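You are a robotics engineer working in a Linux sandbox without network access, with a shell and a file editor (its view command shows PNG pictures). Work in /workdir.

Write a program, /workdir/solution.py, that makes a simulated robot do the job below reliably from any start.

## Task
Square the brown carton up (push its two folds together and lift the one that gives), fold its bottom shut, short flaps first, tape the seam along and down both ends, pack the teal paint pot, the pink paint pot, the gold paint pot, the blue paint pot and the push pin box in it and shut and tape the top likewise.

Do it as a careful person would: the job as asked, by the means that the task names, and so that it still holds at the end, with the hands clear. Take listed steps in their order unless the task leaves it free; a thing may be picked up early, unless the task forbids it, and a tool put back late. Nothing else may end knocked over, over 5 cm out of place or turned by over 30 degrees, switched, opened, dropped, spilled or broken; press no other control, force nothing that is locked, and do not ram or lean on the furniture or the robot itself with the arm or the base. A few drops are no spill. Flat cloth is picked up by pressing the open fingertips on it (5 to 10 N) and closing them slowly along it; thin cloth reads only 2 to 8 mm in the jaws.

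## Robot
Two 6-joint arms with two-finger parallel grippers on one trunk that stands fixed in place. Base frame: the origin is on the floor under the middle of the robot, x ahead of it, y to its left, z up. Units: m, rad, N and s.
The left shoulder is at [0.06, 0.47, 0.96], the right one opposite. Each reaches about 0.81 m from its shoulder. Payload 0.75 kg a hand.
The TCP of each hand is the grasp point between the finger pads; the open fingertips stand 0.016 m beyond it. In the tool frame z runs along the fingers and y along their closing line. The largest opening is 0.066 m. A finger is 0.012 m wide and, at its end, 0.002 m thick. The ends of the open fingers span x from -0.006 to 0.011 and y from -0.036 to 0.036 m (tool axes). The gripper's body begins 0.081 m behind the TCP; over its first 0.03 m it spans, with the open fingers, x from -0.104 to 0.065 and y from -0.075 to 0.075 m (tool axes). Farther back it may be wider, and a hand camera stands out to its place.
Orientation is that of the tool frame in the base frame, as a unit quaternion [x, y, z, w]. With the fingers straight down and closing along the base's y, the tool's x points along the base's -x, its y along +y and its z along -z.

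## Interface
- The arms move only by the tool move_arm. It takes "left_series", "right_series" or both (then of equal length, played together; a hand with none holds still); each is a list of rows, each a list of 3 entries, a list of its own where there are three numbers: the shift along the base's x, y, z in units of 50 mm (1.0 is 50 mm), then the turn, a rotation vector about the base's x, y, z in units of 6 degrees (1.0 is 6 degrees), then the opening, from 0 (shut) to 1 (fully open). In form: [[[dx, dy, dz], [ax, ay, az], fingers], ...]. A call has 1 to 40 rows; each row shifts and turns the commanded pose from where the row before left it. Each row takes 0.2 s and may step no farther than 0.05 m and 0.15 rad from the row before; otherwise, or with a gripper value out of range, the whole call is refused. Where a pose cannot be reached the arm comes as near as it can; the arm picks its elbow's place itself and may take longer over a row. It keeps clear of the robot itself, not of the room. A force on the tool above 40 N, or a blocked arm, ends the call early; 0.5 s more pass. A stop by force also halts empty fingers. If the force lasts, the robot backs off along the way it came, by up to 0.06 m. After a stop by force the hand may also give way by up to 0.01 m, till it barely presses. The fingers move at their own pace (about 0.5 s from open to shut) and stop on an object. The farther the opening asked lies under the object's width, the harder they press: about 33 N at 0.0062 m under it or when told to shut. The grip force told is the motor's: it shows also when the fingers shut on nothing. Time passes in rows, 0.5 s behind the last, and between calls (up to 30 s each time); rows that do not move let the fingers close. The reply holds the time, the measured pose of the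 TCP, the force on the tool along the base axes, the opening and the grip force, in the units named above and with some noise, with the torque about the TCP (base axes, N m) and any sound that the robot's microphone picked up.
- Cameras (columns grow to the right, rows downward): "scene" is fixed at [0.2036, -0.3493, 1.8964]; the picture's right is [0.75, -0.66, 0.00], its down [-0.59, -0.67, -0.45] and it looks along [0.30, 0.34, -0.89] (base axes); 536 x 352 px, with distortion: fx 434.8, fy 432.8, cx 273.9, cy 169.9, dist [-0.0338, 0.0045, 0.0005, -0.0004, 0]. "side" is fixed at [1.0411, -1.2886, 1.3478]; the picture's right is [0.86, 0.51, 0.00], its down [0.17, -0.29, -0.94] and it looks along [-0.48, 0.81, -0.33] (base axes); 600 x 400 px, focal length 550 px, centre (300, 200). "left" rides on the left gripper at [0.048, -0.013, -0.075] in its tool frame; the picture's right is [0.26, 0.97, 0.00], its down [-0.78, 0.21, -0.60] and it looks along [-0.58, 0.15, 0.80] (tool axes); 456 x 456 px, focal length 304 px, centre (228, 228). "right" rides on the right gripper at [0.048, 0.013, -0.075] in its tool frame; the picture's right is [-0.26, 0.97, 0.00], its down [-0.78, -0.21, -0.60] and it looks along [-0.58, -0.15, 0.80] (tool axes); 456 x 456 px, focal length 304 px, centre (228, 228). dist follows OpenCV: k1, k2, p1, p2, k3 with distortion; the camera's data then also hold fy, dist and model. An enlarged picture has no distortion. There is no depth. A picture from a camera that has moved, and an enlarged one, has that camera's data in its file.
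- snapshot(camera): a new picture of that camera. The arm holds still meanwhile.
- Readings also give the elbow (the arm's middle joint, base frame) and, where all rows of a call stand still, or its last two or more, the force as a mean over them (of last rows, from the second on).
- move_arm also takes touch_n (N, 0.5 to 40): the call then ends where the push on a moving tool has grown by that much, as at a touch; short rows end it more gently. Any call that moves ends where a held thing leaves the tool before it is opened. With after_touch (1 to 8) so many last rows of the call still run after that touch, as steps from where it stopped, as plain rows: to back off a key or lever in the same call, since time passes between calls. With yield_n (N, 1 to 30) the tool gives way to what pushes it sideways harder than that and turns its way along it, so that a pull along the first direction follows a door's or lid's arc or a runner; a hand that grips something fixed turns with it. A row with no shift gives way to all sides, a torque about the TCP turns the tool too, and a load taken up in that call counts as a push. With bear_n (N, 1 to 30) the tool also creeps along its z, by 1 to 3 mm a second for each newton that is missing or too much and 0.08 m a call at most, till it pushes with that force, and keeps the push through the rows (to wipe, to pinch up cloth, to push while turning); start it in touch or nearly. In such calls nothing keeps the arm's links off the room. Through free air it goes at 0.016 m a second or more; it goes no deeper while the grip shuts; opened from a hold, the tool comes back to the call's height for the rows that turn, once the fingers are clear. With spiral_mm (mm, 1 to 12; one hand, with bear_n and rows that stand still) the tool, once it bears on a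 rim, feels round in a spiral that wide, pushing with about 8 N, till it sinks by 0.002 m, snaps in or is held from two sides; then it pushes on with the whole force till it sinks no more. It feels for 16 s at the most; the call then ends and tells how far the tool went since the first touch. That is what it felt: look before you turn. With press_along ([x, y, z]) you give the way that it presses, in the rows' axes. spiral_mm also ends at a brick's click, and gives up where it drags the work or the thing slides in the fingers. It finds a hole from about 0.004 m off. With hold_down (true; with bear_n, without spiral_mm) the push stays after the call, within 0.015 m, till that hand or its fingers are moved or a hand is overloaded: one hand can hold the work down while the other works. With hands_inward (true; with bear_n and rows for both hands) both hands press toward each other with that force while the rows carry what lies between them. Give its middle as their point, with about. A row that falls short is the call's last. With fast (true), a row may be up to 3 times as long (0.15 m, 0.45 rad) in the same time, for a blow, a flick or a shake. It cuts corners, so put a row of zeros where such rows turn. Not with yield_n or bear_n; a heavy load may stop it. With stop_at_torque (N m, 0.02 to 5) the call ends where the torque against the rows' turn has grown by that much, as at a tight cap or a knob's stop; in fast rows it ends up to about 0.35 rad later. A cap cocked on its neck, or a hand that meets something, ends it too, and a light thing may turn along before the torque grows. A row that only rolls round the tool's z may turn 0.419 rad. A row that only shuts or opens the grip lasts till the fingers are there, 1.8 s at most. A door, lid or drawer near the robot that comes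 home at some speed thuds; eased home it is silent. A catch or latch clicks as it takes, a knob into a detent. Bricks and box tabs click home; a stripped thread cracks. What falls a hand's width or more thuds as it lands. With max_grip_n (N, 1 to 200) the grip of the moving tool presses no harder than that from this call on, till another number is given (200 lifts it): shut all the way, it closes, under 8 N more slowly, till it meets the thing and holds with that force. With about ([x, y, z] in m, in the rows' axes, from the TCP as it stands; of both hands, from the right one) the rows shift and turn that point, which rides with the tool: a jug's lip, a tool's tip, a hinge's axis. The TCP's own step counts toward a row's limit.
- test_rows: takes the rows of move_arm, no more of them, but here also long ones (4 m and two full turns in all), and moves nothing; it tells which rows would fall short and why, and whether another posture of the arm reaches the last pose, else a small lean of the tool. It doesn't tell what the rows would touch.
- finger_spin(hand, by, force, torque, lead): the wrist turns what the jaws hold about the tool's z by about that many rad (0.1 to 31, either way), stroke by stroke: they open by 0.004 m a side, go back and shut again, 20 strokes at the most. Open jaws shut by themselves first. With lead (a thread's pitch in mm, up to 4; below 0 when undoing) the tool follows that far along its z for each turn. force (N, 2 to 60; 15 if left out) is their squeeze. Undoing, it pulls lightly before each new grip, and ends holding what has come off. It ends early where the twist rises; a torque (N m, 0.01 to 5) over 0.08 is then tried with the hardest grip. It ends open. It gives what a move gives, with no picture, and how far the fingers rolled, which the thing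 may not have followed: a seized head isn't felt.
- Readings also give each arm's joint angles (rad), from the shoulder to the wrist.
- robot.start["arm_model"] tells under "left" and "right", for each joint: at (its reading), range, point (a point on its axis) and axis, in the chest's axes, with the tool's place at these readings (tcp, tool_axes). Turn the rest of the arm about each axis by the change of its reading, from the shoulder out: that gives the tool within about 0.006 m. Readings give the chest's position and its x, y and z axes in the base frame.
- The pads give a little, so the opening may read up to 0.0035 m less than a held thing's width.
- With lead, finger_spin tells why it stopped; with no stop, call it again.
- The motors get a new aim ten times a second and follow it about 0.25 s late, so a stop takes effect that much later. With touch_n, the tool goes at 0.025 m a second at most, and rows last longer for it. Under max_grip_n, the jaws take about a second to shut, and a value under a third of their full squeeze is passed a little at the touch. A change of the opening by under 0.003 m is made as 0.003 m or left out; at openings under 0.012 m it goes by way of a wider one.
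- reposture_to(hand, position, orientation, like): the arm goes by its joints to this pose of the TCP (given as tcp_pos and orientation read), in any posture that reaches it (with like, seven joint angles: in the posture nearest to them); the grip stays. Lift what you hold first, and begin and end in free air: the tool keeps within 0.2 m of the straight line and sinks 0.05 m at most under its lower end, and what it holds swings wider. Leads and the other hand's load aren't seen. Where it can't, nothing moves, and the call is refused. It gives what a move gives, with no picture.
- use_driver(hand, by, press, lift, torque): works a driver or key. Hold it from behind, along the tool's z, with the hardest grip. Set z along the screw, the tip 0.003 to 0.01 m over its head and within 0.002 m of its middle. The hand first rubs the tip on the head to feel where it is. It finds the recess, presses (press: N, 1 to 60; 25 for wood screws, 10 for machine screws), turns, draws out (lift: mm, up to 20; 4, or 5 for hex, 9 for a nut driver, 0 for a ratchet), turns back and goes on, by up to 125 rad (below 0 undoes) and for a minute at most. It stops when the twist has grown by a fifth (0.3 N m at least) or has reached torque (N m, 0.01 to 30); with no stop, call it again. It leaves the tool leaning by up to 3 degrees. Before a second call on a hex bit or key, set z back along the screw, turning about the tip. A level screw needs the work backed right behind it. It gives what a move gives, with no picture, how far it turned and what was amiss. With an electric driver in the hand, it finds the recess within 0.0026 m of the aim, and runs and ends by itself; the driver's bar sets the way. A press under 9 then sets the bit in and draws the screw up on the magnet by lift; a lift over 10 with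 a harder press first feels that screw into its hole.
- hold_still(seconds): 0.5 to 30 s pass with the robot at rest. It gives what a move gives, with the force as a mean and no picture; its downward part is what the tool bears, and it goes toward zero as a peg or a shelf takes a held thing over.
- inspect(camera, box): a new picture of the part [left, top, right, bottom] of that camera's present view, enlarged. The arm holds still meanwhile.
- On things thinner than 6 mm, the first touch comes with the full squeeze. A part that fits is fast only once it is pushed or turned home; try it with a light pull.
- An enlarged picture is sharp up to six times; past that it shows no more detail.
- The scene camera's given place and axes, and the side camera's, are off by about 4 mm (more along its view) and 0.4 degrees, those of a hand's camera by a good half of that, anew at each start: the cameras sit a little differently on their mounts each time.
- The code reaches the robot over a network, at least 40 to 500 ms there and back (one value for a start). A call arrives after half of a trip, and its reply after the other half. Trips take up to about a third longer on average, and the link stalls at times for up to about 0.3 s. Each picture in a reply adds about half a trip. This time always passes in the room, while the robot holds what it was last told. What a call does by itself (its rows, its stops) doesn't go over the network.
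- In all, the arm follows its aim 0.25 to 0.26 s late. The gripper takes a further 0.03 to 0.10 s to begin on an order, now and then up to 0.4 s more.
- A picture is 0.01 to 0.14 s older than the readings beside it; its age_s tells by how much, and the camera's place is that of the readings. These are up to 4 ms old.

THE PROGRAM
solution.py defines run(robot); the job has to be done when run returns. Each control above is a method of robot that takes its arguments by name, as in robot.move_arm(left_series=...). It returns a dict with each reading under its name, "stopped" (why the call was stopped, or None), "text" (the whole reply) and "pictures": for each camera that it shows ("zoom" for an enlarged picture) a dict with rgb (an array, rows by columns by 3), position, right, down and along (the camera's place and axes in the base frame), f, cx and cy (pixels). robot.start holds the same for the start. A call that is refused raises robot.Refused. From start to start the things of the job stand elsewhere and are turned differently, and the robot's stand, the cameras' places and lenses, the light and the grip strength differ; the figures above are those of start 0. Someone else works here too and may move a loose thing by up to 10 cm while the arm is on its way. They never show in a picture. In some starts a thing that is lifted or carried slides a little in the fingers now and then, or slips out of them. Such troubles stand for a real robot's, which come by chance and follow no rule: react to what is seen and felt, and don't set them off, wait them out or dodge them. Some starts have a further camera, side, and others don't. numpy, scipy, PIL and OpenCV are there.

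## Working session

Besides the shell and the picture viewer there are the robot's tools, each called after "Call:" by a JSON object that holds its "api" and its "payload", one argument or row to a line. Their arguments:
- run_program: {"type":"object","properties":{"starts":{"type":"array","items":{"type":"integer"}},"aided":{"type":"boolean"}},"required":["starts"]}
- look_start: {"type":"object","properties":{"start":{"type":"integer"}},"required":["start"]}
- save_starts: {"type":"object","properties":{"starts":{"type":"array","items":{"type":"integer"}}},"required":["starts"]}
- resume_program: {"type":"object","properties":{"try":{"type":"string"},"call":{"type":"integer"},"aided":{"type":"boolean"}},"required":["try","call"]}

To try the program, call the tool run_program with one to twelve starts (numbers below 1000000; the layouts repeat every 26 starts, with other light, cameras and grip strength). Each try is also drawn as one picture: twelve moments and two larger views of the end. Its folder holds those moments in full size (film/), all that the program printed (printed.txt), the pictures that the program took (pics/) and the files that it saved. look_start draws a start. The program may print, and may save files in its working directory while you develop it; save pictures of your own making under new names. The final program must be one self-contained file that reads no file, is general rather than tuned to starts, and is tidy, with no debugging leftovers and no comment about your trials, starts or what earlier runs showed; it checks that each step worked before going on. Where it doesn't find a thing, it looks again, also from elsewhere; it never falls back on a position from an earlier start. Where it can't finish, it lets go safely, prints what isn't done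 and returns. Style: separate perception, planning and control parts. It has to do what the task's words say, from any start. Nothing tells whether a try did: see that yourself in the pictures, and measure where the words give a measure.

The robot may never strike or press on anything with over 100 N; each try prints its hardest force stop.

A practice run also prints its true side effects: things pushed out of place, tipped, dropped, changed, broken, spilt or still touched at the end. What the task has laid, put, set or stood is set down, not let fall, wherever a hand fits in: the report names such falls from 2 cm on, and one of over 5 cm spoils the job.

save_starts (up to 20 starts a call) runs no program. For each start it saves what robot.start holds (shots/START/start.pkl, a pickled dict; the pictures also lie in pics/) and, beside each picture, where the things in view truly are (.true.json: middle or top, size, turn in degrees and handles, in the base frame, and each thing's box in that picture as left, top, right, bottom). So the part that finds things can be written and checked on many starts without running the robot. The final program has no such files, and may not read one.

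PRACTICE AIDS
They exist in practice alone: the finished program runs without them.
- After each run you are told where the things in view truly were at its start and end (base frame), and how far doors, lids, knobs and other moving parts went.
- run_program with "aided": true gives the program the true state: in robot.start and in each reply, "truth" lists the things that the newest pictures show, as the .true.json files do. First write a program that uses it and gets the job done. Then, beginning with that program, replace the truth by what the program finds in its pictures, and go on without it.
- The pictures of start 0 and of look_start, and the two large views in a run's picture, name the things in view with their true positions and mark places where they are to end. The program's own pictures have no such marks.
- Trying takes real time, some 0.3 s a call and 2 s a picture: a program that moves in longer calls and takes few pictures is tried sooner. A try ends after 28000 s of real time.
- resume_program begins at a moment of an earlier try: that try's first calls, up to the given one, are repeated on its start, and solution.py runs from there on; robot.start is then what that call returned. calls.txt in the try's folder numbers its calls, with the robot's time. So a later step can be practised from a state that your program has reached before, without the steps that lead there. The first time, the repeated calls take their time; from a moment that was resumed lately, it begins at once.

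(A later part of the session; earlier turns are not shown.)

```bash
cd /workdir; cat src/f_steps.py
```

```text
# ======================================================================================
# Planning: the hands' ways for each step
# ======================================================================================

FLAT_PLACE = (0.445, 0.10, rad(-96))        # x, y and yaw of the carton while it is squared,
STAND_PLACE = (0.42, -0.02, rad(-90))       # while it is stood up,
FOLD_PLACE = (0.405, -0.02, rad(-58))       # while its short flaps are folded,
WORK_PLACE = (0.422, -0.052, rad(-32))      # while it is shut and taped,
PACK_PLACE = (0.39, 0.0, 0.0)               # and while it is packed
WORK_SPACE = [cuboid((0.2, -0.21, 0), (0.62, 0.27, 1)), cuboid((0.38, -0.275, 0), (0.52, 0.34, 1)),
              cuboid((0.2, -0.31, 0), (0.39, 0, 1)), drum(*WORK_PLACE[:2], 0.2, 0, 1)]
SQUARING = np.radians([2, 8, 16, 28, 42, 56, 70, 86])
HUNG_CORNER = rad(35)
ROLLED = rad(58)
COVERING = rad(25)                  # a long flap at this angle keeps the short ones down
FOLDED = rad(41)                    # and at this one it lies under a finger that comes down beside the seam
FOLD_OPENING, RAISE_OPENING, PINCH_OPENING, ROLL_OPENING = 0.046, 0.056, 0.04, 0.03


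def leaning(toward, angle):
    """The way down, leant toward a level direction."""
    return -UP * math.cos(angle) + toward * math.sin(angle)


def fingertips(point, axes):
    """The tool's pose with the middle of its fingertips at a point."""
    return Pose(point - axes[:, 2] * FINGERTIP, axes)


def backed(pose, by):
    return pose.shifted(-pose.R[:, 2] * by)


def pokes(leans=(0, 15, 30)):
    """Orientations of the tool for pressing down with shut fingers, each with its cost."""
    for lean in leans:
        for azimuth, roll in itertools.product(degrees(0, 360, 45) if lean else (0,), degrees(0, 180, 45)):
            yield lean / 60, tool_axes(leaning(heading(azimuth), rad(lean)), heading(roll))


def grasp(thing, lean, azimuth):
    """The tool's pose at the sides of a pot or the pin box, with the fingers leant toward an azimuth."""
    height = 0.029 if thing.name == PINS else 0.034
    return Pose(thing.pose.p + UP * height, tool_axes(leaning(heading(azimuth), lean), heading(azimuth + np.pi / 2)))


def grasp_ways(thing, lean, short=0.0):
    """Ways to a grasp. At the end of its reach, the hand may take a thing so far short of its middle."""
    for azimuth in thing.pose.yaw + (np.radians((-90, 90)) if thing.name == PINS else degrees(0, 360, 15)):
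        grip = grasp(thing, lean, azimuth).shifted((UP * 0.25 - heading(azimuth)) * short)
        yield 0, [backed(grip, 0.075 - 2 * short).shifted(UP * 3 * short), grip]


def free_spots(thing, hand, obstacles, keep_clear):
    """Places on the table, nearest first, where a thing is out of the way and can be taken from straight above."""
    spots = level_grid((0.33, -0.62), (0.62, 0.62), thing.pose.p[2], 0.025).reshape(-1, 3)
    middles = spots + UP * 0.02
    reach = np.linalg.norm((spots - SHOULDER[hand])[:, :2], axis=1)
    spots = spots[(reach < 0.56) & (Boxes(obstacles).distance(middles).min(1) > 0.075)
                  & (Boxes(keep_clear).distance(middles).min(1) > 0.05)]
    return spots[np.linalg.norm(spots - thing.pose.p, axis=1).argsort()]


def shifting_ways(thing, grip, spots, obstacles):
    """Ways to carry a thing from where it is gripped to one of some spots: just clear of the table where they are free."""
    lines = thing.pose.p + UP * 0.02 + (spots - thing.pose.p) * np.linspace(0.2, 1, 12)[:, None, None]
    free = Boxes(obstacles).distance(lines).min((0, 2)) > 0.04
    for lift, chosen in ((0.009, spots[free][:25]), (0.048, spots[:10])):
        for spot, angle in itertools.product(chosen, np.radians((0, -35, 35, -70, 70))):
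            end = grip.turned(UP * angle, thing.pose.p).shifted(spot - thing.pose.p)
            cost = np.linalg.norm(spot - thing.pose.p) * 4 + abs(angle) / 4 + lift * 30
            yield cost, [grip.shifted(UP * lift), end.shifted(UP * lift), end, backed(end, 0.06)]


def setting_ways(spots, hold):
    """Ways to set a held thing down on one of some spots."""
    for (rank, spot), yaw in itertools.product(enumerate(spots), degrees(0, 360, 30)):
        down = Pose.on_level(*spot, yaw) @ hold.inverse()
        yield rank / 12, [down.shifted(UP * 0.06), down, backed(down, 0.06)]


def sliding_ways(carton, goal, hand):
    """Ways to press on the flat carton and to take it along to its goal."""
    start = carton.wall_frame("front")
    spot = vec(-0.055 if hand == "left" else 0.2, BOARD, 0)
    gap = start.gap_to(goal.wall_frame("front"))
    for cost, axes in pokes():
        poses = [fingertips(start.moved(gap * share)(spot), axes) for share in np.linspace(0, 1, 5)]
        yield cost, [poses[0].shifted(UP * 0.1)] + poses + [poses[-1].shifted(UP * 0.05)]


def fold_way(carton, hand, slant):
    """A hand's way at its fold of the flat carton: above it, beside it, then against it at each angle of SQUARING."""
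    front = carton.wall_frame("front")
    across, foot = front.R[:, 0], front.p - UP * BOARD
    inward, poses = across if hand == "left" else -across, []
    for corner in SQUARING:
        if hand == "left":
            tilt, fold = max(rad(11), corner - rad(38)), foot - across * (HALF_LENGTH + BOARD * math.sin(corner))
        else:
            tilt, fold = slant, foot + across * (HALF_LENGTH + 0.151 * math.cos(corner) + BOARD * math.sin(corner))
            fold = fold + UP * max(0.151 * math.sin(corner) - 0.008, 0)
        tip = fold - inward * 0.006 * math.cos(tilt) + UP * 0.006 * math.sin(tilt)
        poses.append(fingertips(tip, tool_axes(leaning(inward, tilt), np.cross(UP, inward))))
    beside = poses[0].shifted(-inward * 0.008)
    return [beside.shifted(UP * 0.09), beside] + poses


def raising_ways(carton):
    """Ways to pinch the lying carton's upper bottom flap, to let the carton hang level and to stand it up."""
    flap = carton.flap_frame("back", BOTTOM, 0)
    hung = standing_carton(*STAND_PLACE, carton.wall_frame("front").p[2] - BOARD, HUNG_CORNER).flap_frame("back", BOTTOM, 0)
    for pitch, yaw in itertools.product((38, 42, 46, 50), (20, 28, 36)):
        grip = Pose((0.03, 0, 0.054), turn_about(1, -rad(yaw)) @ tool_axes(-UP, EY))
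        pinch = (flap @ grip).turned(flap.R[:, 0] * rad(pitch))
        end, inward = hung @ grip, hung.R[:, 1]
        lift = UP * 0.17 + level(end.p - pinch.p) * 0.4
        yield pitch / 30 + yaw / 150, [backed(pinch, 0.05), pinch, (flap @ grip).shifted(lift),
                                       end.shifted(UP * 0.05 + inward * 0.035), end.shifted(UP * 0.016 + inward * 0.035),
                                       end, backed(end, 0.07)]


def slid_to(carton, place):
    """The carton's states as it is slid to a place (x, y, yaw)."""
    shift, angle = level(vec(*place) - carton.pose.p), wrap(2 * (place[2] - carton.pose.yaw)) / 2
    return [carton.slid(*(shift * share)[:2], angle * share) for share in np.linspace(0, 1, int(abs(angle) / 0.2) + 2)]


def carried(carton, place, bends):
    """The carton's states as it is lifted, bent to some corner angles, carried to a place (x, y, yaw) and set down."""
    states = [carton] + [carton.changed(corner=corner) for corner in bends]
    states += slid_to(states[-1], place)[1:]
    return [carton] + [state.changed(state.pose.shifted(UP * 0.012)) for state in states] + states[-1:]


def wall_for(carton, walls, hand):
    """Of two opposite walls, the one on a hand's side."""
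    return max(walls, key=lambda wall: carton.wall_frame(wall).p[1] * SHOULDER[hand][1])


def steering_ways(cartons, wall):
    """Ways to pinch a wall's upper flap, to hold it upright and to lead the carton through a row of states."""
    end = cartons[0].upper_end
    for lean, aside in itertools.product((0, 12, -12, 24, -24), (0, -0.04, 0.04) if wall in LONG_WALLS else (0,)):
        grip = Pose((aside, 0, end * 0.057), turn_about(1, rad(lean)) @ tool_axes(-UP * end, EY))
        poses = [carton.flap_frame(wall, end, 0) @ grip for carton in cartons]
        pinch = Pose(cartons[0].flap_frame(wall, end)((aside, 0, end * 0.063)) - UP * 0.006, poses[0].R)
        yield abs(lean) / 50 + abs(aside) * 5, [pinch.shifted(UP * 0.07), pinch] + poses + [poses[-1].shifted(UP * 0.055)]


def folding_angles(carton, walls, farthest):
    """The angles through which some upper flaps are pushed, from well before they are met."""
    side = np.sign(farthest)
    first = side * (min(side * carton.flaps[wall, carton.upper_end] for wall in walls) - rad(22))
    return np.linspace(first, farthest, int(abs(farthest - first) / 0.21) + 2)


def folding_ways(carton, wall, angles, opening=0):
    """Ways for the fingertips to push an upper flap through some angles, inward or outward; they begin above it.

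    Open fingers go astride the flap, so that a pad pushes it.
    """
    end, side = carton.upper_end, np.sign(angles[-1] - angles[0])
    leans = (26, 12, 40) if side > 0 else (12, 0)
    levers = np.interp(angles, np.radians((0, 45, 90, 140)), (0.063, 0.06, 0.052, 0.042)) - 0.1 * opening
    along, inward = carton.flap_frame(wall, end, 0).R.T[:2]
    flaps = [carton.flap_frame(wall, end, angle) for angle in angles]
    for lean, skew, roll in itertools.product(leans, (0, -8, 8, -16, 16, -28, 28), [np.pi / 2] if opening else degrees(0, 180, 22.5)):
        poses = []
        for angle, flap, lever in zip(angles, flaps, levers):
            fingers = unit(leaning(inward, min(rad(lean), rad(156) - angle)) + along * math.tan(rad(skew)))
            axes = tool_axes(fingers, along) @ turn_about(2, roll)
            stand_off = BOARD / 2 + np.abs(flap.R[:, 1] @ axes) @ (0.006, 0.002, 0)
            ahead = axes[:, 1] * math.copysign(opening / 2, axes[:, 1] @ inward)
            poses.append(fingertips(flap((0, -side * stand_off, end * lever)) + ahead, axes))
        yield abs(lean - leans[0]) / 60 + abs(skew) / 70, [poses[0].shifted(UP * 0.06)] + poses


def folding_pushes(carton, wall, angles, down):
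    """The ways to push on a flap at each angle: across it, and so much toward its hinge, which keeps the carton down."""
    end, side = carton.upper_end, np.sign(angles[-1] - angles[0])
    return [carton.flap_frame(wall, end, angle).R @ (0, side, -down * end * max(math.cos(angle), 0)) for angle in angles]


def rolling_ways(carton, wall, angles):
    """Ways for the left hand to pinch an upper long flap by its near end, to roll it through some angles and to leave it."""
    end, upright = carton.upper_end, carton.wall_frame(wall)
    near = np.sign(upright.R[:, 0] @ (SHOULDER["left"] - upright.p))
    for lean in (70, 65, 75, 60):
        fingers = -vec(near * math.sin(rad(lean)), 0, end * math.cos(rad(lean)))
        poses = [carton.flap_frame(wall, end, angle) @ Pose((near * 0.086, 0, end * 0.052), tool_axes(fingers, EY))
                 for angle in angles]
        yield abs(lean - 70) / 40, [backed(poses[0], 0.055)] + poses + [backed(poses[-1], 0.05)]


def holding_ways(carton, wall, steps):
    """Ways for open fingers to hold both short flaps down near a long wall for so many steps, and to leave them."""
    along, inward = carton.wall_frame(wall).R.T[:2]
    point = carton.pose.p - inward * 0.027 + UP * (SHORT_HINGE - 0.010)
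    for lean, roll in itertools.product((0, -5, 5, -10), (0, -7, 7, -14, 14)):
        down = fingertips(point, tool_axes(leaning(inward, rad(lean)), along) @ turn_about(2, rad(roll)))
        yield abs(lean) / 40 + abs(roll) / 25, [backed(down, 0.075)] + [down] * steps + [backed(down, 0.075)]


def overturned(carton, table, sense):
    """The carton's states as it is slid straight, lifted, rolled over about the line through its long walls and set down."""
    straight = carton.slid(*(STAND_PLACE[:2] - carton.pose.p[:2]), wrap(2 * (PACK_PLACE[2] - carton.pose.yaw)) / 2).pose
    raised = Pose((*STAND_PLACE[:2], table + 0.185), straight.R)
    rolling = [raised.turned(raised.R[:, 1] * sense * angle) for angle in degrees(0, 181, 20)]
    down = Pose(upright_carton(*PACK_PLACE, table).pose.p, rolling[-1].R)
    return [carton.changed(pose) for pose in [carton.pose, straight] + rolling + [down.shifted(UP * 0.025), down]]


def clamping_ways(cartons, wall):
    """Ways for the open fingertips to bear on a long wall through a row of states. Leant much, they would not lift it."""
    lifted = cartons[0].upper_end != cartons[-1].upper_end
    for sliding, landing, aside in itertools.product(np.radians((12, 24, 36)), np.radians((12, 16)[:1 + lifted]),
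                                                     (0, 0.012, -0.012, 0.024, -0.024)):
        poses = []
        for carton in cartons:
            frame = carton.wall_frame(wall)
            lean = frame.R[2, 2] * (sliding if not (lifted and poses) else landing if frame.R[2, 2] < 0 else rad(8))
            tip = frame((aside, -BOARD - 0.006 * abs(math.sin(lean)), -0.01))
            poses.append(fingertips(tip, frame.R @ turn_about(0, -lean) @ tool_axes(EY, EX)))
        cost = (sliding + 2 * landing) / 3 + 12 * abs(aside)
        yield cost, [backed(poses[0], 0.035), backed(poses[0], 0.008)] + poses + [backed(poses[-1], 0.035)]


POT_CORNER = 0.074                  # how far from the carton's middle the pots are to stand, along its length


def entries(pose):
    """Poses above the open carton from which the tool may go straight to a pose within."""
    for slant in (0, 0.5, 1):
        way = UP + level(pose.R[:, 2] / pose.R[2, 2]) * slant
        yield pose.shifted(way * 0.19)


def packing_ways(carton, name, hold):
    """Ways to lower a held thing into the carton: a pot toward a corner, the pin box into the middle."""
    if name == PINS:
        places = itertools.product((0,), (0, 0.012, -0.012, 0.024, -0.024), degrees(0, 360, 12))
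    else:
        turns = np.radians((22, -22, 30, -30, 38, -38)) - math.atan2(hold.R[1, 1], hold.R[1, 0])
        places = itertools.product((0.036, -0.036, 0.041, -0.041), (0.033, -0.033), np.r_[turns, turns + np.pi])
    for (along, across, yaw), tilt in itertools.product(places, (0, 6, -6)):
        foot = carton.floor @ Pose.on_level(along, across, 0.025 * math.sin(rad(abs(tilt))), yaw)
        down = foot @ hold.inverse()
        down = down.turned(down.R[:, 1] * rad(tilt), foot.p)
        for above in entries(down):
            yield abs(tilt) / 6, [above, down]


def nudging_ways(carton, pot):
    """Ways for the shut fingers to go down beside a packed pot and, opening there, to push it on into its corner."""
    floor = carton.floor
    along = floor.inverse()(pot.pose.p)[0]
    outward = floor.R[:, 0] * np.sign(along)
    for lean, side in itertools.product(degrees(12, 37, 4), (1, -1)):
        grip = grasp(pot, lean, floor.yaw + side * np.pi / 2).shifted(-outward * abs(along))
        start, end = grip.shifted(outward * min(abs(along) - 0.043, 0)), grip.shifted(outward * (POT_CORNER - 0.064))
        for above in entries(start):
            yield 0, [above, start, end, above]


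GUN_GRIP, GUN_NOSE, GUN_CENTRE = vec(-0.052, -0.018, -0.014), vec(0.148, -0.018, -GUN_MIDDLE), vec(0.025, -0.01, 0)
GUN_TILT, GUN_OPENING, GUN_WEIGHT = rad(42), 0.054, 4.0
DEEP_GRIP = 0.021                   # a wider grip on the handle is a shallow one, in which the gun swivels
GUN_HOLD = Pose(GUN_GRIP - (0.003, 0, 0.005), turn_about(1, -GUN_TILT) @ np.diag([1, -1, -1])).inverse()
HOLD_DOWN, ROLLING = 17.0, 7.5      # the pushes of the left hand on the carton, and of the roller


def on_its_nose(pose, angle):
    """The pose of the lying gun with its handle raised."""
    return pose.turned(pose.R[:, 1] * angle, pose(GUN_NOSE))


def raising_gun_ways(gun):
    """Ways to take the gun's handle from above and to raise it in an arc, the hand keeping its orientation."""
    for lean, pitch, yaw in itertools.product((0, 2, -2, 4, -4), (0, 6), (0, 3, -3, 6, -6, 9, -9)):
        gripped = gun.pose.turned(UP * rad(yaw), gun.pose(GUN_GRIP))
        axes = gripped.R @ turn(np.radians((lean, pitch, 0))) @ np.diag([1, -1, -1])
        arc = [Pose(on_its_nose(gripped, angle)(GUN_GRIP), axes) for angle in np.linspace(0, GUN_TILT + rad(pitch), 8)]
        yield abs(lean) / 4 + pitch / 15 + abs(yaw) / 12, [arc[0].shifted(UP * 0.11)] + arc + [arc[-1].shifted(UP * 0.06)]


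def lowering_gun_ways(place, hold):
    """The other way round, for the gun as it lies in the hand."""
    tool = hold.inverse()
    tilt, grip = math.asin(tool.R[0, 2]), vec(tool.p[0] - 0.004, tool.p[1], GUN_GRIP[2])
    for yaw, pitch in itertools.product((0, 3, -3, 6, -6, 10, -10, 15, -15), (0, 6)):
        lying, angle = place.turned(UP * rad(yaw)), tilt + rad(pitch)
        landing = on_its_nose(lying, angle) @ tool
        arc = [Pose(on_its_nose(lying, part)(grip), landing.R) for part in np.linspace(angle, rad(2), 8)[1:]]
        yield abs(yaw) / 15 + pitch / 15, [landing.shifted(UP * 0.07), landing] + arc + [arc[-1].shifted(UP * 0.11)]


class Seam:
    """The roller's way over the shut carton. A place on it is the length rolled from the middle toward the near end."""

    FLAT = HALF_LENGTH + BOARD
    BEND = ROLLER_RADIUS * np.pi / 2
    WALL = FLAT + BEND
    START, LANDING, CAUGHT, TIP, DOWN, END = -WALL - 0.055, 0.024 - FLAT, -0.05, FLAT - 0.013, WALL + 0.012, WALL + 0.048

    def __init__(self, carton):
        yaw = WORK_PLACE[2] + wrap(2 * (carton.pose.yaw - WORK_PLACE[2])) / 2
        self.frame = Pose.on_level(*carton.pose.p + UP * (LONG_HINGE + BOARD / 2), yaw)

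    def at(self, place):
        """The roller's middle, the way out of the carton and the way onward."""
        far, beyond = -np.sign(place), abs(place) - self.FLAT
        angle = far * np.clip(beyond / ROLLER_RADIUS, 0, np.pi / 2)
        outward, onward = vec(math.sin(angle), 0, math.cos(angle)), vec(-math.cos(angle), 0, math.sin(angle))
        touch = vec(far * min(abs(place), self.FLAT), 0, -max(beyond - self.BEND, 0))
        return self.frame(touch + outward * ROLLER_RADIUS), self.frame.R @ outward, self.frame.R @ onward

    def gun_at(self, place, off=0.0, pitch=None):
        """The gun's pose, so far off the carton. It hangs nose down as far as the near edge, where it is tipped back."""
        if pitch is None:
            pitch = rad(np.interp(place, (-0.12, self.TIP, self.FLAT), (0, -8, -66)))
        middle, outward, _ = self.at(place)
        axes = self.frame.R @ turn_about(1, pitch) @ np.array([(0, 1, 0), (0, 0, -1), (-1, 0, 0)])
        return Pose(middle + outward * off - axes @ ROLLER, axes)

    def parting(self, tool, roller):
        """The tool's poses as the gun is drawn away from the near end and tipped up, till the tape parts."""
        along, across, _ = self.frame.R.T
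        return [tool.turned(across * rad(45) * share, roller).shifted((UP * 0.05 - along * 0.11) * share - along * 0.012)
                for share in np.linspace(0, 1, 9)]


def astride_ways(seam):
    """Ways for the open fingers to press both long flaps shut near the near end."""
    along, across, _ = seam.frame.R.T
    for lean, spot in itertools.product((25, 32, 18), (0.055, 0.065, 0.075)):
        down = fingertips(seam.frame((-spot, 0, 0)), tool_axes(leaning(along, rad(lean)), across))
        yield abs(lean - 25) / 40 + spot * 15, [down.shifted(UP * 0.075), down]


def side_hold_ways(seam):
    """Ways for the shut fingers to hold the carton down beside the tape."""
    along, across, _ = seam.frame.R.T
    for lean, skew, roll in itertools.product((40, 48, 32), (25, 0, 45), degrees(0, 180, 30)):
        toward = along * math.sin(rad(skew)) - across * math.cos(rad(skew))
        down = fingertips(seam.frame((0, 0.06, 0.002)), tool_axes(leaning(toward, rad(lean)), along) @ turn_about(2, roll))
        yield abs(lean - 40) / 40 + abs(skew - 25) / 80, [down.shifted(UP * 0.05), down]
```

```bash
cd /workdir; cat src/h_worker.py; cat src/b_things.py
```

```text
# ======================================================================================
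# Control: getting about, and keeping track of things
# ======================================================================================

TURNS = {CARTON: degrees(-60, 61, 5), GUN: degrees(-180, 180, 10), LEAFLET: degrees(-12, 13, 3), PINS: degrees(-90, 90, 12)}
TABLE_MIDDLE, TABLE_REACH = (0.53, 0.0), (0.31, 0.68)


class Worker:
    """Moves the arms clear of what is known, and keeps that knowledge up to date."""

    def __init__(self, robot):
        self.rig, self.world = Rig(robot), World()
        self.left, self.right = self.arms = self.rig.left, self.rig.right

    @property
    def carton(self):
        return self.world[CARTON]

    def around(self, *without):
        """The boxes of all that stands about, which leaves out what the hands hold."""
        return self.world.boxes(*without, *(arm.held for arm in self.arms))

    def hiding(self, name):
        """The boxes that may hide a thing in a view: those of all others, in the hands too."""
        held = [Thing(arm.held, arm.pose @ arm.hold) for arm in self.arms if arm.held not in (None, name)]
        return self.around(name) + [box for thing in held for box in thing.boxes()]

    def room(self, arm, opening=None, touching=(), without=(), beside=None):
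        """What an arm has to keep clear of; `beside` are the balls of the other arm, unless that is to be left out."""
        return Room(arm.linkage, max(arm.opening, arm.width) if opening is None else opening,
                    self.around(*without), beside, arm.load, touching)

    def plan(self, arm, ways, opening=None, touching=(), without=(), beside=None, least=0.003, rolls=EITHER_ROLL):
        """The best of some ways for an arm."""
        way = best_way(self.room(arm, opening, touching, without, beside), ways, arm.goal, least, rolls)
        if way is None:
            raise NoWay(f"the {arm.hand} hand has no way to go")
        return way

    def plan_both(self, ways, openings, touching=(), without=(), rolls=EITHER_ROLL):
        """The best ways for the two arms to follow together; `ways(hand)` gives those to choose from."""
        rooms = [self.room(arm, opening, touching, without) for arm, opening in zip(self.arms, np.broadcast_to(openings, 2))]
        pair = best_pair(rooms, [ways(hand) for hand in HANDS], [arm.goal for arm in self.arms], rolls=rolls)
        if pair is None:
            raise NoWay("the two hands have no ways to go together")
        return dict(zip(self.arms, pair))

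    def travel(self, arm, goal, opening=None):
        """Takes an arm through free air to joint readings or to a pose."""
        goal = arm.linkage.joints([goal])[0] if isinstance(goal, Pose) else goal
        if not attainable(goal):
            raise NoWay(f"the {arm.hand} arm does not reach that far")
        if opening is not None:
            arm.opening = opening
        way = Route(self.room(arm, beside=self.rig.other(arm).balls), arm.goal, goal).find()
        track = [a + (b - a) * (1 - math.cos(t)) / 2 for a, b in zip(way, way[1:])
                 for t in np.linspace(0, np.pi, int(np.abs((b - a) * (1.3, 1.3, 1.3, 1, 1, 0.8)).max() / 0.08) + 4)[1:]]
        arm.bias = np.zeros(6)
        self.rig.play({arm: track}, {arm: NO_PUSH})

    def reach(self, poses, openings):
        """Takes one or both arms to poses, in such an order that neither is in the other's way."""
        order = list(poses)
        if len(order) == 2:
            there = {arm: arm.linkage.balls(arm.linkage.joints([poses[arm]])[0], openings[arm]) for arm in order}
            gaps = {arm: ball_gap(there[arm], self.rig.other(arm).balls) for arm in order}
            order.sort(key=gaps.get, reverse=True)
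            if gaps[order[0]] < min(0.025, ball_gap(*there.values()) - 0.008):
                self.park(order[1])
        for arm in order:
            self.travel(arm, poses[arm], openings[arm])

    def park(self, *arms):
        for arm in arms or self.arms:
            goal = arm.linkage.joints([Pose((0.3, math.copysign(0.62, SHOULDER[arm.hand][1]), 1.05), tool_axes(-UP, EY))])[0]
            if np.abs(goal - arm.goal).max() > 0.05:
                self.travel(arm, goal)

    def glance(self, arm, point, distance=0.3, lean=0.4, axis=-UP, seed=0, wobble=0.0):
        """A view of a point from the nearest fit place of a hand's camera, or None."""
        q = viewpoints(self.room(arm, FULL_OPENING, beside=self.rig.other(arm).balls),
                       arm.mount, point, distance, 300, lean, axis, seed)
        if not len(q):
            return None
        self.travel(arm, q[Route.span(q, arm.goal).argmin()], FULL_OPENING)
        view = self.rig.hand_view(arm)
        view.wobble = wobble
        return view

    def spot(self, view, name, middle=TABLE_MIDDLE, reach=TABLE_REACH):
        """Looks for a thing, lying as it was delivered, in a view. Gives whether it was found."""
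        thing, match = locate(view, as_delivered(name, self.world.table), middle, reach, TURNS.get(name, (0,)))
        if match > (0.5 if name in (CARTON, LEAFLET) + POTS else 0.35):
            thing, fit = measure([view], thing, self.around(name), thing.slips(0.008, 0.08))
            if fit.share > 0.45 or name == LEAFLET:
                self.world.put(thing)
                return True
        return False

    def search(self, name):
        """Finds a thing with the scene camera, or else with the hands' cameras from above several parts of the table."""
        if self.spot(self.rig.scene_view(), name):
            return
        side = self.world[name].pose.p[1] if name in self.world.things else -1 if name in (GUN,) + POTS[2:] else 1
        places = [vec(x, y, self.world.table) for x in (0.42, 0.62) for y in (-0.45, -0.18, 0.18, 0.45)]
        for place in sorted(places, key=lambda p: abs(p[1] - np.clip(side, -0.45, 0.45))):
            arm = self.left if place[1] > 0 else self.right
            view = self.glance(arm, place, 0.42, 0.25)
            if view is not None and self.spot(view, name, place[:2], (0.25, 0.25)):
                return
        raise Trouble(f"the {name} cannot be found")

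    def survey(self):
        """Finds the carton, learns the arms' and cameras' errors on it, then finds everything else."""
        self.spot(self.rig.scene_view(), LEAFLET, (0.68, 0), (0.14, 0.3))
        self.rig.anchor()
        self.park()
        self.rig.gains.clear()
        for attempt in range(3):
            self.search(CARTON)
            if self.learn_errors(attempt):
                break
        else:
            raise Trouble("the cameras do not agree on the carton's place")
        view = self.rig.scene_view()
        self.spot(view, LEAFLET, (0.68, 0), (0.14, 0.3))
        for name in [name for name in ITEMS + (GUN,) if not self.spot(view, name)]:
            self.search(name)

    def learn_errors(self, seed):
        carton, shots = self.world[CARTON], []
        for arm in self.arms:
            room = self.room(arm)
            places = viewpoints(room, arm.mount, carton.pose.p, 0.375, 600, seed=seed)
            places = places[room.balls(places)[0][..., 2].min(1) > self.world.table + 0.11]
            for q in spread_out(places, 5, arm.goal):
                self.travel(arm, q)
                shots.append((self.rig.hand_view(arm), arm.hand, arm.q, arm.mount))
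            self.park(arm)
        (carton, table, scene_error, linkages), fit = calibrate(carton, self.world.table,
                                                                self.rig.scene_view(carton.pose.p, 0.3), shots)
        print(f"calibrated: {fit.share:.0%} of {fit.seen} edge points agree")
        if fit.share < 0.75:
            return False
        self.world.table, self.rig.scene_error = table, scene_error
        self.world.put(carton)
        for arm in self.arms:
            arm.linkage = linkages[arm.hand]
        return True

    def recognise(self, views, guesses, reach, corner=0.0, flaps=None):
        """Fits a thing to views, as the best of some guesses, else sought within a reach of them. Gives whether it was found."""
        name, found = guesses[0].name, None
        bar = 0.6 if name == CARTON else 0.5
        for seeking in (False, True):
            if seeking:
                turns = degrees(-40, 41, 10) if name not in POTS else (0,)
                guesses = [max((locate(view, guess, guess.pose.p[:2], (reach, reach), turns) for view in views),
                               key=lambda match: match[1])[0]
                           for guess in guesses]
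            fits = [measure(views, guess, self.hiding(name), guess.slips(0.008, 0.08), corner, flaps) for guess in guesses]
            thing, fit = max(fits, key=lambda fitted: fitted[1].share * (fitted[1].seen > 12))
            if fit.share > bar and fit.seen > 12:
                found, bar = self.world.put(thing), fit.share + 0.15
            if bar > 0.85:
                break
        return found is not None

    def views_of_carton(self):
        """Views from both sides with the hands' cameras, and from the scene camera once the hands are out of its way."""
        views, middle = [], self.carton.pose.p
        for arm, side in zip(self.arms, (-EY, EY)):
            views.append(self.glance(arm, middle, 0.38, 0.15, leaning(side, rad(25)), wobble=0.012))
            self.park(arm)
        return [view for view in views if view] + [self.rig.scene_view(middle, 0.32)]

    def glimpse(self, name, *arms, views=None, corner=0.0, flaps=None, or_else=()):
        """Measures a thing anew with some hands' cameras from where they are, or in given views. Gives whether it was found.

        `corner` and `flaps` tell how far these may have changed on the carton; `or_else` are other states it may be in.
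        """
        if views is None:
            views = [self.rig.hand_view(arm) for arm in arms]
            if name == CARTON or not arms:
                views.append(self.rig.scene_view(self.world[name].pose.p, 0.3 if arms else 0.4))
        return self.recognise(views, [self.world[name], *or_else], 0.14, corner, flaps)

    def look_again(self, name, *arms, **loose):
        """Like glimpse, but if the thing is not found so, those hands get out of the way and it is sought."""
        if not self.glimpse(name, *arms, **loose):
            self.park(*arms)
            if not self.glimpse(name, **loose):
                if name != CARTON:
                    self.search(name)
                elif not self.glimpse(name, views=self.views_of_carton(), **loose):
                    raise Trouble("the carton is not as it should be")
        return self.world[name]

    def upper_flaps(self, walls):
        return [self.carton.flaps[wall, self.carton.upper_end] for wall in walls]

    def read_flaps(self, views, walls):
        """Finds the angles of some upper flaps, however they may stand. Where in doubt, a flap is as it was."""
        for flap in ((wall, self.carton.upper_end) for wall in walls):
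            guesses = [self.carton.changed(flaps={flap: angle})
                       for angle in (self.carton.flaps[flap], *np.radians((-20, 0, 25, 47, 68, 90)))]
            fits = [measure(views, guess, self.hiding(CARTON), guess.slips(0.002, 0.02), flaps={flap: 0.15}) for guess in guesses]
            self.world.put(max(fits, key=lambda fitted: fitted[1].merit(1.5) + 12 * (fitted is fits[0]))[0])

    def take_stock(self):
        """Finds out in which state a mishap has left the carton, and how its upper flaps stand."""
        carton, (x, y, _), table = self.carton, self.carton.pose.p, self.world.table
        if abs(carton.pose.R[2, 2]) < 0.5:
            states = [carton.changed(corner=corner) for corner in np.radians((2, 32))]
            states.append(standing_carton(*STAND_PLACE, table, HUNG_CORNER))
        elif carton.flaps["front", BOTTOM] < rad(20):
            states = [carton.changed(corner=corner) for corner in np.radians((35, 60, 88))]
        else:
            states = [upright_carton(x, y, PACK_PLACE[2], table)] * (carton.upper_end == BOTTOM)
        if abs(carton.pose.R[2, 2]) > 0.5:
            states += [carton.changed(flaps={(wall, carton.upper_end): long if wall in LONG_WALLS else short for wall in WALLS})
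                       for short, long in np.radians(((0, 0), (88, 0), (88, 50)))]
        self.park()
        self.glimpse(CARTON, corner=0.1, or_else=states)
        views = self.views_of_carton()
        self.glimpse(CARTON, views=views, corner=0.1, or_else=states)
        if abs(self.carton.pose.R[2, 2]) > 0.5:
            self.read_flaps(views, LONG_WALLS * 2)
            if max(self.upper_flaps(LONG_WALLS)) > COVERING:
                self.world.put(self.carton.changed(flaps={(wall, self.carton.upper_end): rad(88) for wall in SHORT_WALLS}))
            else:
                self.read_flaps(views, SHORT_WALLS)
        if not self.glimpse(CARTON, views=views, corner=0.03):
            self.look_again(CARTON, corner=0.03)

    def look_round(self):
        """Notes which of the small things on the table have been moved."""
        view = self.rig.scene_view()
        for name in [name for name in ITEMS + (GUN,) if name not in self.world.packed]:
            if not self.recognise([view], [self.world[name]], 0.14) and bare_table(view, self.world[name].pose.p[None])[0]:
                self.search(name)

    def look_inside(self, arm, name):
        """Measures a thing in the carton from straight above."""
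        for seed in range(3):
            view = self.glance(arm, self.carton.floor.p, 0.3 + 0.03 * seed, 0.08, seed=seed)
            if view is not None and self.recognise([view], [self.world[name]], 0.1):
                return
        raise Trouble(f"the {name} cannot be seen in the carton")

    def approach(self, name, plan, openings, **loose):
        """Brings hands to the beginnings of their ways to a thing, and gives the rest of these ways.

        `plan()` gives a way for each arm from what is known; it is asked again after a look from close by.
        """
        ways, steady = plan(), False
        for _ in range(5):
            self.reach({arm: way[0] for arm, way in ways.items()}, dict(zip(ways, np.broadcast_to(openings, 2).tolist())))
            if not steady:
                before = self.world[name].pose
                steady = np.abs(before.gap_to(self.look_again(name, *ways, **loose).pose) * (1, 1, 1, 0, 0, 0.1)).max() < 0.004
                ways = plan()
            if all(Route.span(arm.goal, arm.linkage.joints(way[:1])[0]) < 0.12 for arm, way in ways.items()):
                self.rig.follow({arm: way[:1] for arm, way in ways.items()})
                self.rig.settle(*ways)
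                return {arm: way[1:] for arm, way in ways.items()}
        raise Trouble(f"the {name} does not keep its place")


# ======================================================================================
# The things of the job
# ======================================================================================

USUAL_TABLE = 0.74                  # a first guess of the table's height
BOARD = 0.0034                      # thickness of the card
HALF_LENGTH, HALF_WIDTH = 0.105, 0.075
LONG_HINGE, SHORT_HINGE = 0.048, 0.044
FLAP, SLOT = 0.076, 0.003
WALLS = ("front", "right", "back", "left")
LONG_WALLS, SHORT_WALLS = ("front", "back"), ("left", "right")
BOTTOM, TOP = 1, -1

POTS = ("teal paint pot", "pink paint pot", "gold paint pot", "blue paint pot")
PINS, GUN, LEAFLET, CARTON = "push pin box", "tape gun", "leaflet", "carton"
ITEMS = POTS + (PINS,)
GUN_MIDDLE, ROLLER, ROLLER_RADIUS = 0.029, vec(0.1415, -0.0505, 0), 0.012
LEAN = Pose(R=turn_about(1, 0.49))


def drum(x, y, radius, low, high, colour=None):
    return Box.between(None, Pose(), (x - radius, y - radius, low), (x + radius, y + radius, high), colour, True)


def cuboid(low, high, colour=None, frame=Pose()):
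    return Box.between(None, frame, low, high, colour)


SHAPES = {name: [drum(0, 0, 0.0255, 0.027, 0.0395, name.split()[0]), drum(0, 0, 0.024, 0, 0.027)] for name in POTS}
SHAPES[PINS] = [cuboid((-0.025, -0.0375, 0), (0.025, 0.0375, 0.034), "purple")]
SHAPES[GUN] = [cuboid((-0.1515, -0.030, -0.016), (-0.0226, -0.008, 0.016), "red"),
               cuboid((-0.04, -0.028, -0.025), (-0.023, -0.01, -0.016), "red"),
               drum(0.0373, 0.0102, 0.0525, -0.024, 0.024, "tape"), drum(0.0373, 0.0102, 0.034, 0.0238, 0.0252, "hub"),
               cuboid((0.02, -0.0003, -0.024), (0.102, 0.0003, 0.024), "tape", Pose.on_level(0.0839, 0.0344, 0, rad(-62.5))),
               drum(*ROLLER[:2], ROLLER_RADIUS, -0.024, 0.024, "tape"), cuboid((0.134, -0.05, -0.025), (0.152, -0.037, 0.0255)),
               cuboid((-0.04, -0.042, -GUN_MIDDLE), (0.14, 0.005, -0.025))]
PRYING = np.radians((12, -9.5, -2))     # how a push on the roller of the tipped gun may turn it in the fingers, in its own axes
GUN_MARKS = {"red": np.array(list(itertools.product(np.linspace(-0.148, -0.026, 10), (-0.028, -0.01), (-0.014, 0.014)))),
             "tape": np.array([heading(angle) * 0.05 + (0.0373, 0.0102, z)
                               for angle in degrees(0, 360, 20) for z in (-0.022, 0.022)])}
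SHAPES[LEAFLET] = [cuboid((0, -0.21, 0), (0.002, 0.21, 0.1), "print", LEAN),
                   cuboid((0, -0.21, 0.1), (0.002, 0.21, 0.304), None, LEAN),
                   cuboid((0.004, -0.21, 0), (0.06, 0.21, 0.25), None, LEAN), cuboid((0.1, -0.21, 0), (0.193, 0.21, 0.17))]


def fits_in(name, opening):
    """Whether a gripper's opening is that at which it holds a thing."""
    return 0.016 < opening < 0.028 if name == GUN else 0.042 < opening < 0.056


class Thing:
    """A loose thing of one of the known shapes."""

    def __init__(self, name, pose):
        self.name, self.pose = name, pose

    def changed(self, pose):
        return Thing(self.name, pose)

    def slid(self, x, y, angle):
        return self.changed(self.pose.moved(vec(x, y, 0, 0, 0, angle)))

    def is_near(self, pose, distance, angle):
        gap = self.pose.gap_to(pose)
        return np.linalg.norm(gap[:2]) < distance and abs(gap[5]) < angle

    def slips(self, shift, angle):
        """The ways, as rows of six numbers, in which its pose may be off if it has slid and turned on the table."""
        return np.diag([shift, shift, 0, 0, 0, angle])[[0, 1] if self.name in POTS else [0, 1, 5]]

    def slips_in(self, tool, shift, swivel, rock=0.03):
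        """The like for a thing between the fingers, which swivels about their closing line and rocks across it."""
        shifts = [np.r_[axis * by, 0, 0, 0] for axis, by in zip(tool.R.T, (shift, shift / 2, shift))]
        return np.array(shifts + [np.r_[np.cross(axis, self.pose.p - tool.p), axis] * by
                                  for axis, by in zip(tool.R.T, (rock, swivel, rock))])

    def boxes(self):
        return [Box(self.name, self.pose @ part.pose, part.half, part.colour, part.drum) for part in SHAPES[self.name]]


class Carton(Thing):
    """Four walls and eight flaps. Its frame lies in its middle, x along the long walls, z from top to bottom.

    `corner` is the angle between the front and the left wall; a flap's angle is 0 in line with its wall
    and a right angle when shut. Flaps are named (wall, end), the end being BOTTOM or TOP.
    """

    def __init__(self, pose, corner, flaps=None):
        super().__init__(CARTON, pose)
        self.corner = corner
        self.flaps = dict(flaps or {(wall, end): 0.0 for wall in WALLS for end in (-1, 1)})

    def changed(self, pose=None, corner=None, flaps=None):
        """Lying, it keeps its front wall on the table when its corner changes."""
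        pose, corner = pose or self.pose, self.corner if corner is None else corner
        if abs(pose.R[2, 2]) < 0.5:
            pose = pose @ Pose((heading(corner) - heading(self.corner)) * HALF_WIDTH)
        return Carton(pose, corner, {**self.flaps, **(flaps or {})})

    @property
    def upper_end(self):
        return BOTTOM if self.pose.R[2, 2] > 0 else TOP

    @property
    def floor(self):
        """A level frame on the inner bottom flaps of the upright carton."""
        return Pose.on_level(*self.pose((0, 0, SHORT_HINGE - BOARD / 2)), self.pose.yaw)

    def holds(self, thing):
        return np.all(np.abs(self.pose.inverse()(thing.pose.p)[:2]) < (HALF_LENGTH - 0.01, HALF_WIDTH - 0.01))

    def wall_frame(self, wall):
        """In the middle of a wall's inner face: x along it, y inward, z toward the bottom."""
        slant = heading(self.corner)
        middle, yaw = {"front": (-slant * HALF_WIDTH, 0), "right": (EX * HALF_LENGTH, self.corner),
                       "back": (slant * HALF_WIDTH, np.pi), "left": (-EX * HALF_LENGTH, self.corner + np.pi)}[wall]
        return self.pose @ Pose.on_level(*middle, yaw)

    def flap_frame(self, wall, end, angle=None):
        """In the middle of a flap's hinge: x along the hinge, y toward its inner face, `end` * z along the flap."""
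        angle = self.flaps[wall, end] if angle is None else angle
        hinge = LONG_HINGE if wall in LONG_WALLS else SHORT_HINGE
        return self.wall_frame(wall) @ Pose((0, -BOARD / 2, end * hinge), turn_about(0, -end * angle))

    def boxes(self):
        out = []
        for wall in WALLS:
            half, hinge = (HALF_LENGTH, LONG_HINGE) if wall in LONG_WALLS else (HALF_WIDTH, SHORT_HINGE)
            out.append(Box.between(wall, self.wall_frame(wall), (-half, -BOARD, -hinge), (half, 0, hinge), "card"))
            for end in (-1, 1):
                out.append(Box.between((wall, end), self.flap_frame(wall, end), (SLOT - half, -BOARD / 2, 0),
                                       (half - SLOT, BOARD / 2, end * FLAP), "card"))
        return out


def sprung_back(angle):
    """The angle that a crease keeps after it was bent so far."""
    return math.copysign(0.65 * max(abs(angle) - rad(11), 0), angle)


def flat_carton(x, y, yaw, table, corner=rad(2)):
    """The carton lying on its front wall, whose middle is at x, y; yaw is the way from its left to its right fold."""
    front = Pose.on_level(x, y, table + BOARD, yaw) @ Pose(R=turn_about(0, np.pi / 2))
    return Carton(front @ Pose(heading(corner) * HALF_WIDTH), corner)


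def as_delivered(name, table):
    """A thing in the state in which it awaits the robot, put at the origin."""
    if name == CARTON:
        return flat_carton(0, 0, rad(-90), table)
    return Thing(name, Pose((0, 0, table + GUN_MIDDLE * (name == GUN))))


def standing_carton(x, y, yaw, table, corner=np.pi / 2):
    """The carton standing bottom up on its open top flaps."""
    return Carton(Pose.on_level(x, y, table + LONG_HINGE + FLAP, yaw), corner)


def upright_carton(x, y, yaw, table):
    """The carton standing on its shut bottom."""
    pose = Pose.on_level(x, y, table + LONG_HINGE + BOARD / 2, yaw) @ Pose(R=turn_about(0, np.pi))
    return Carton(pose, np.pi / 2, {(wall, end): np.pi / 2 * (end == BOTTOM) for wall in WALLS for end in (BOTTOM, TOP)})
```

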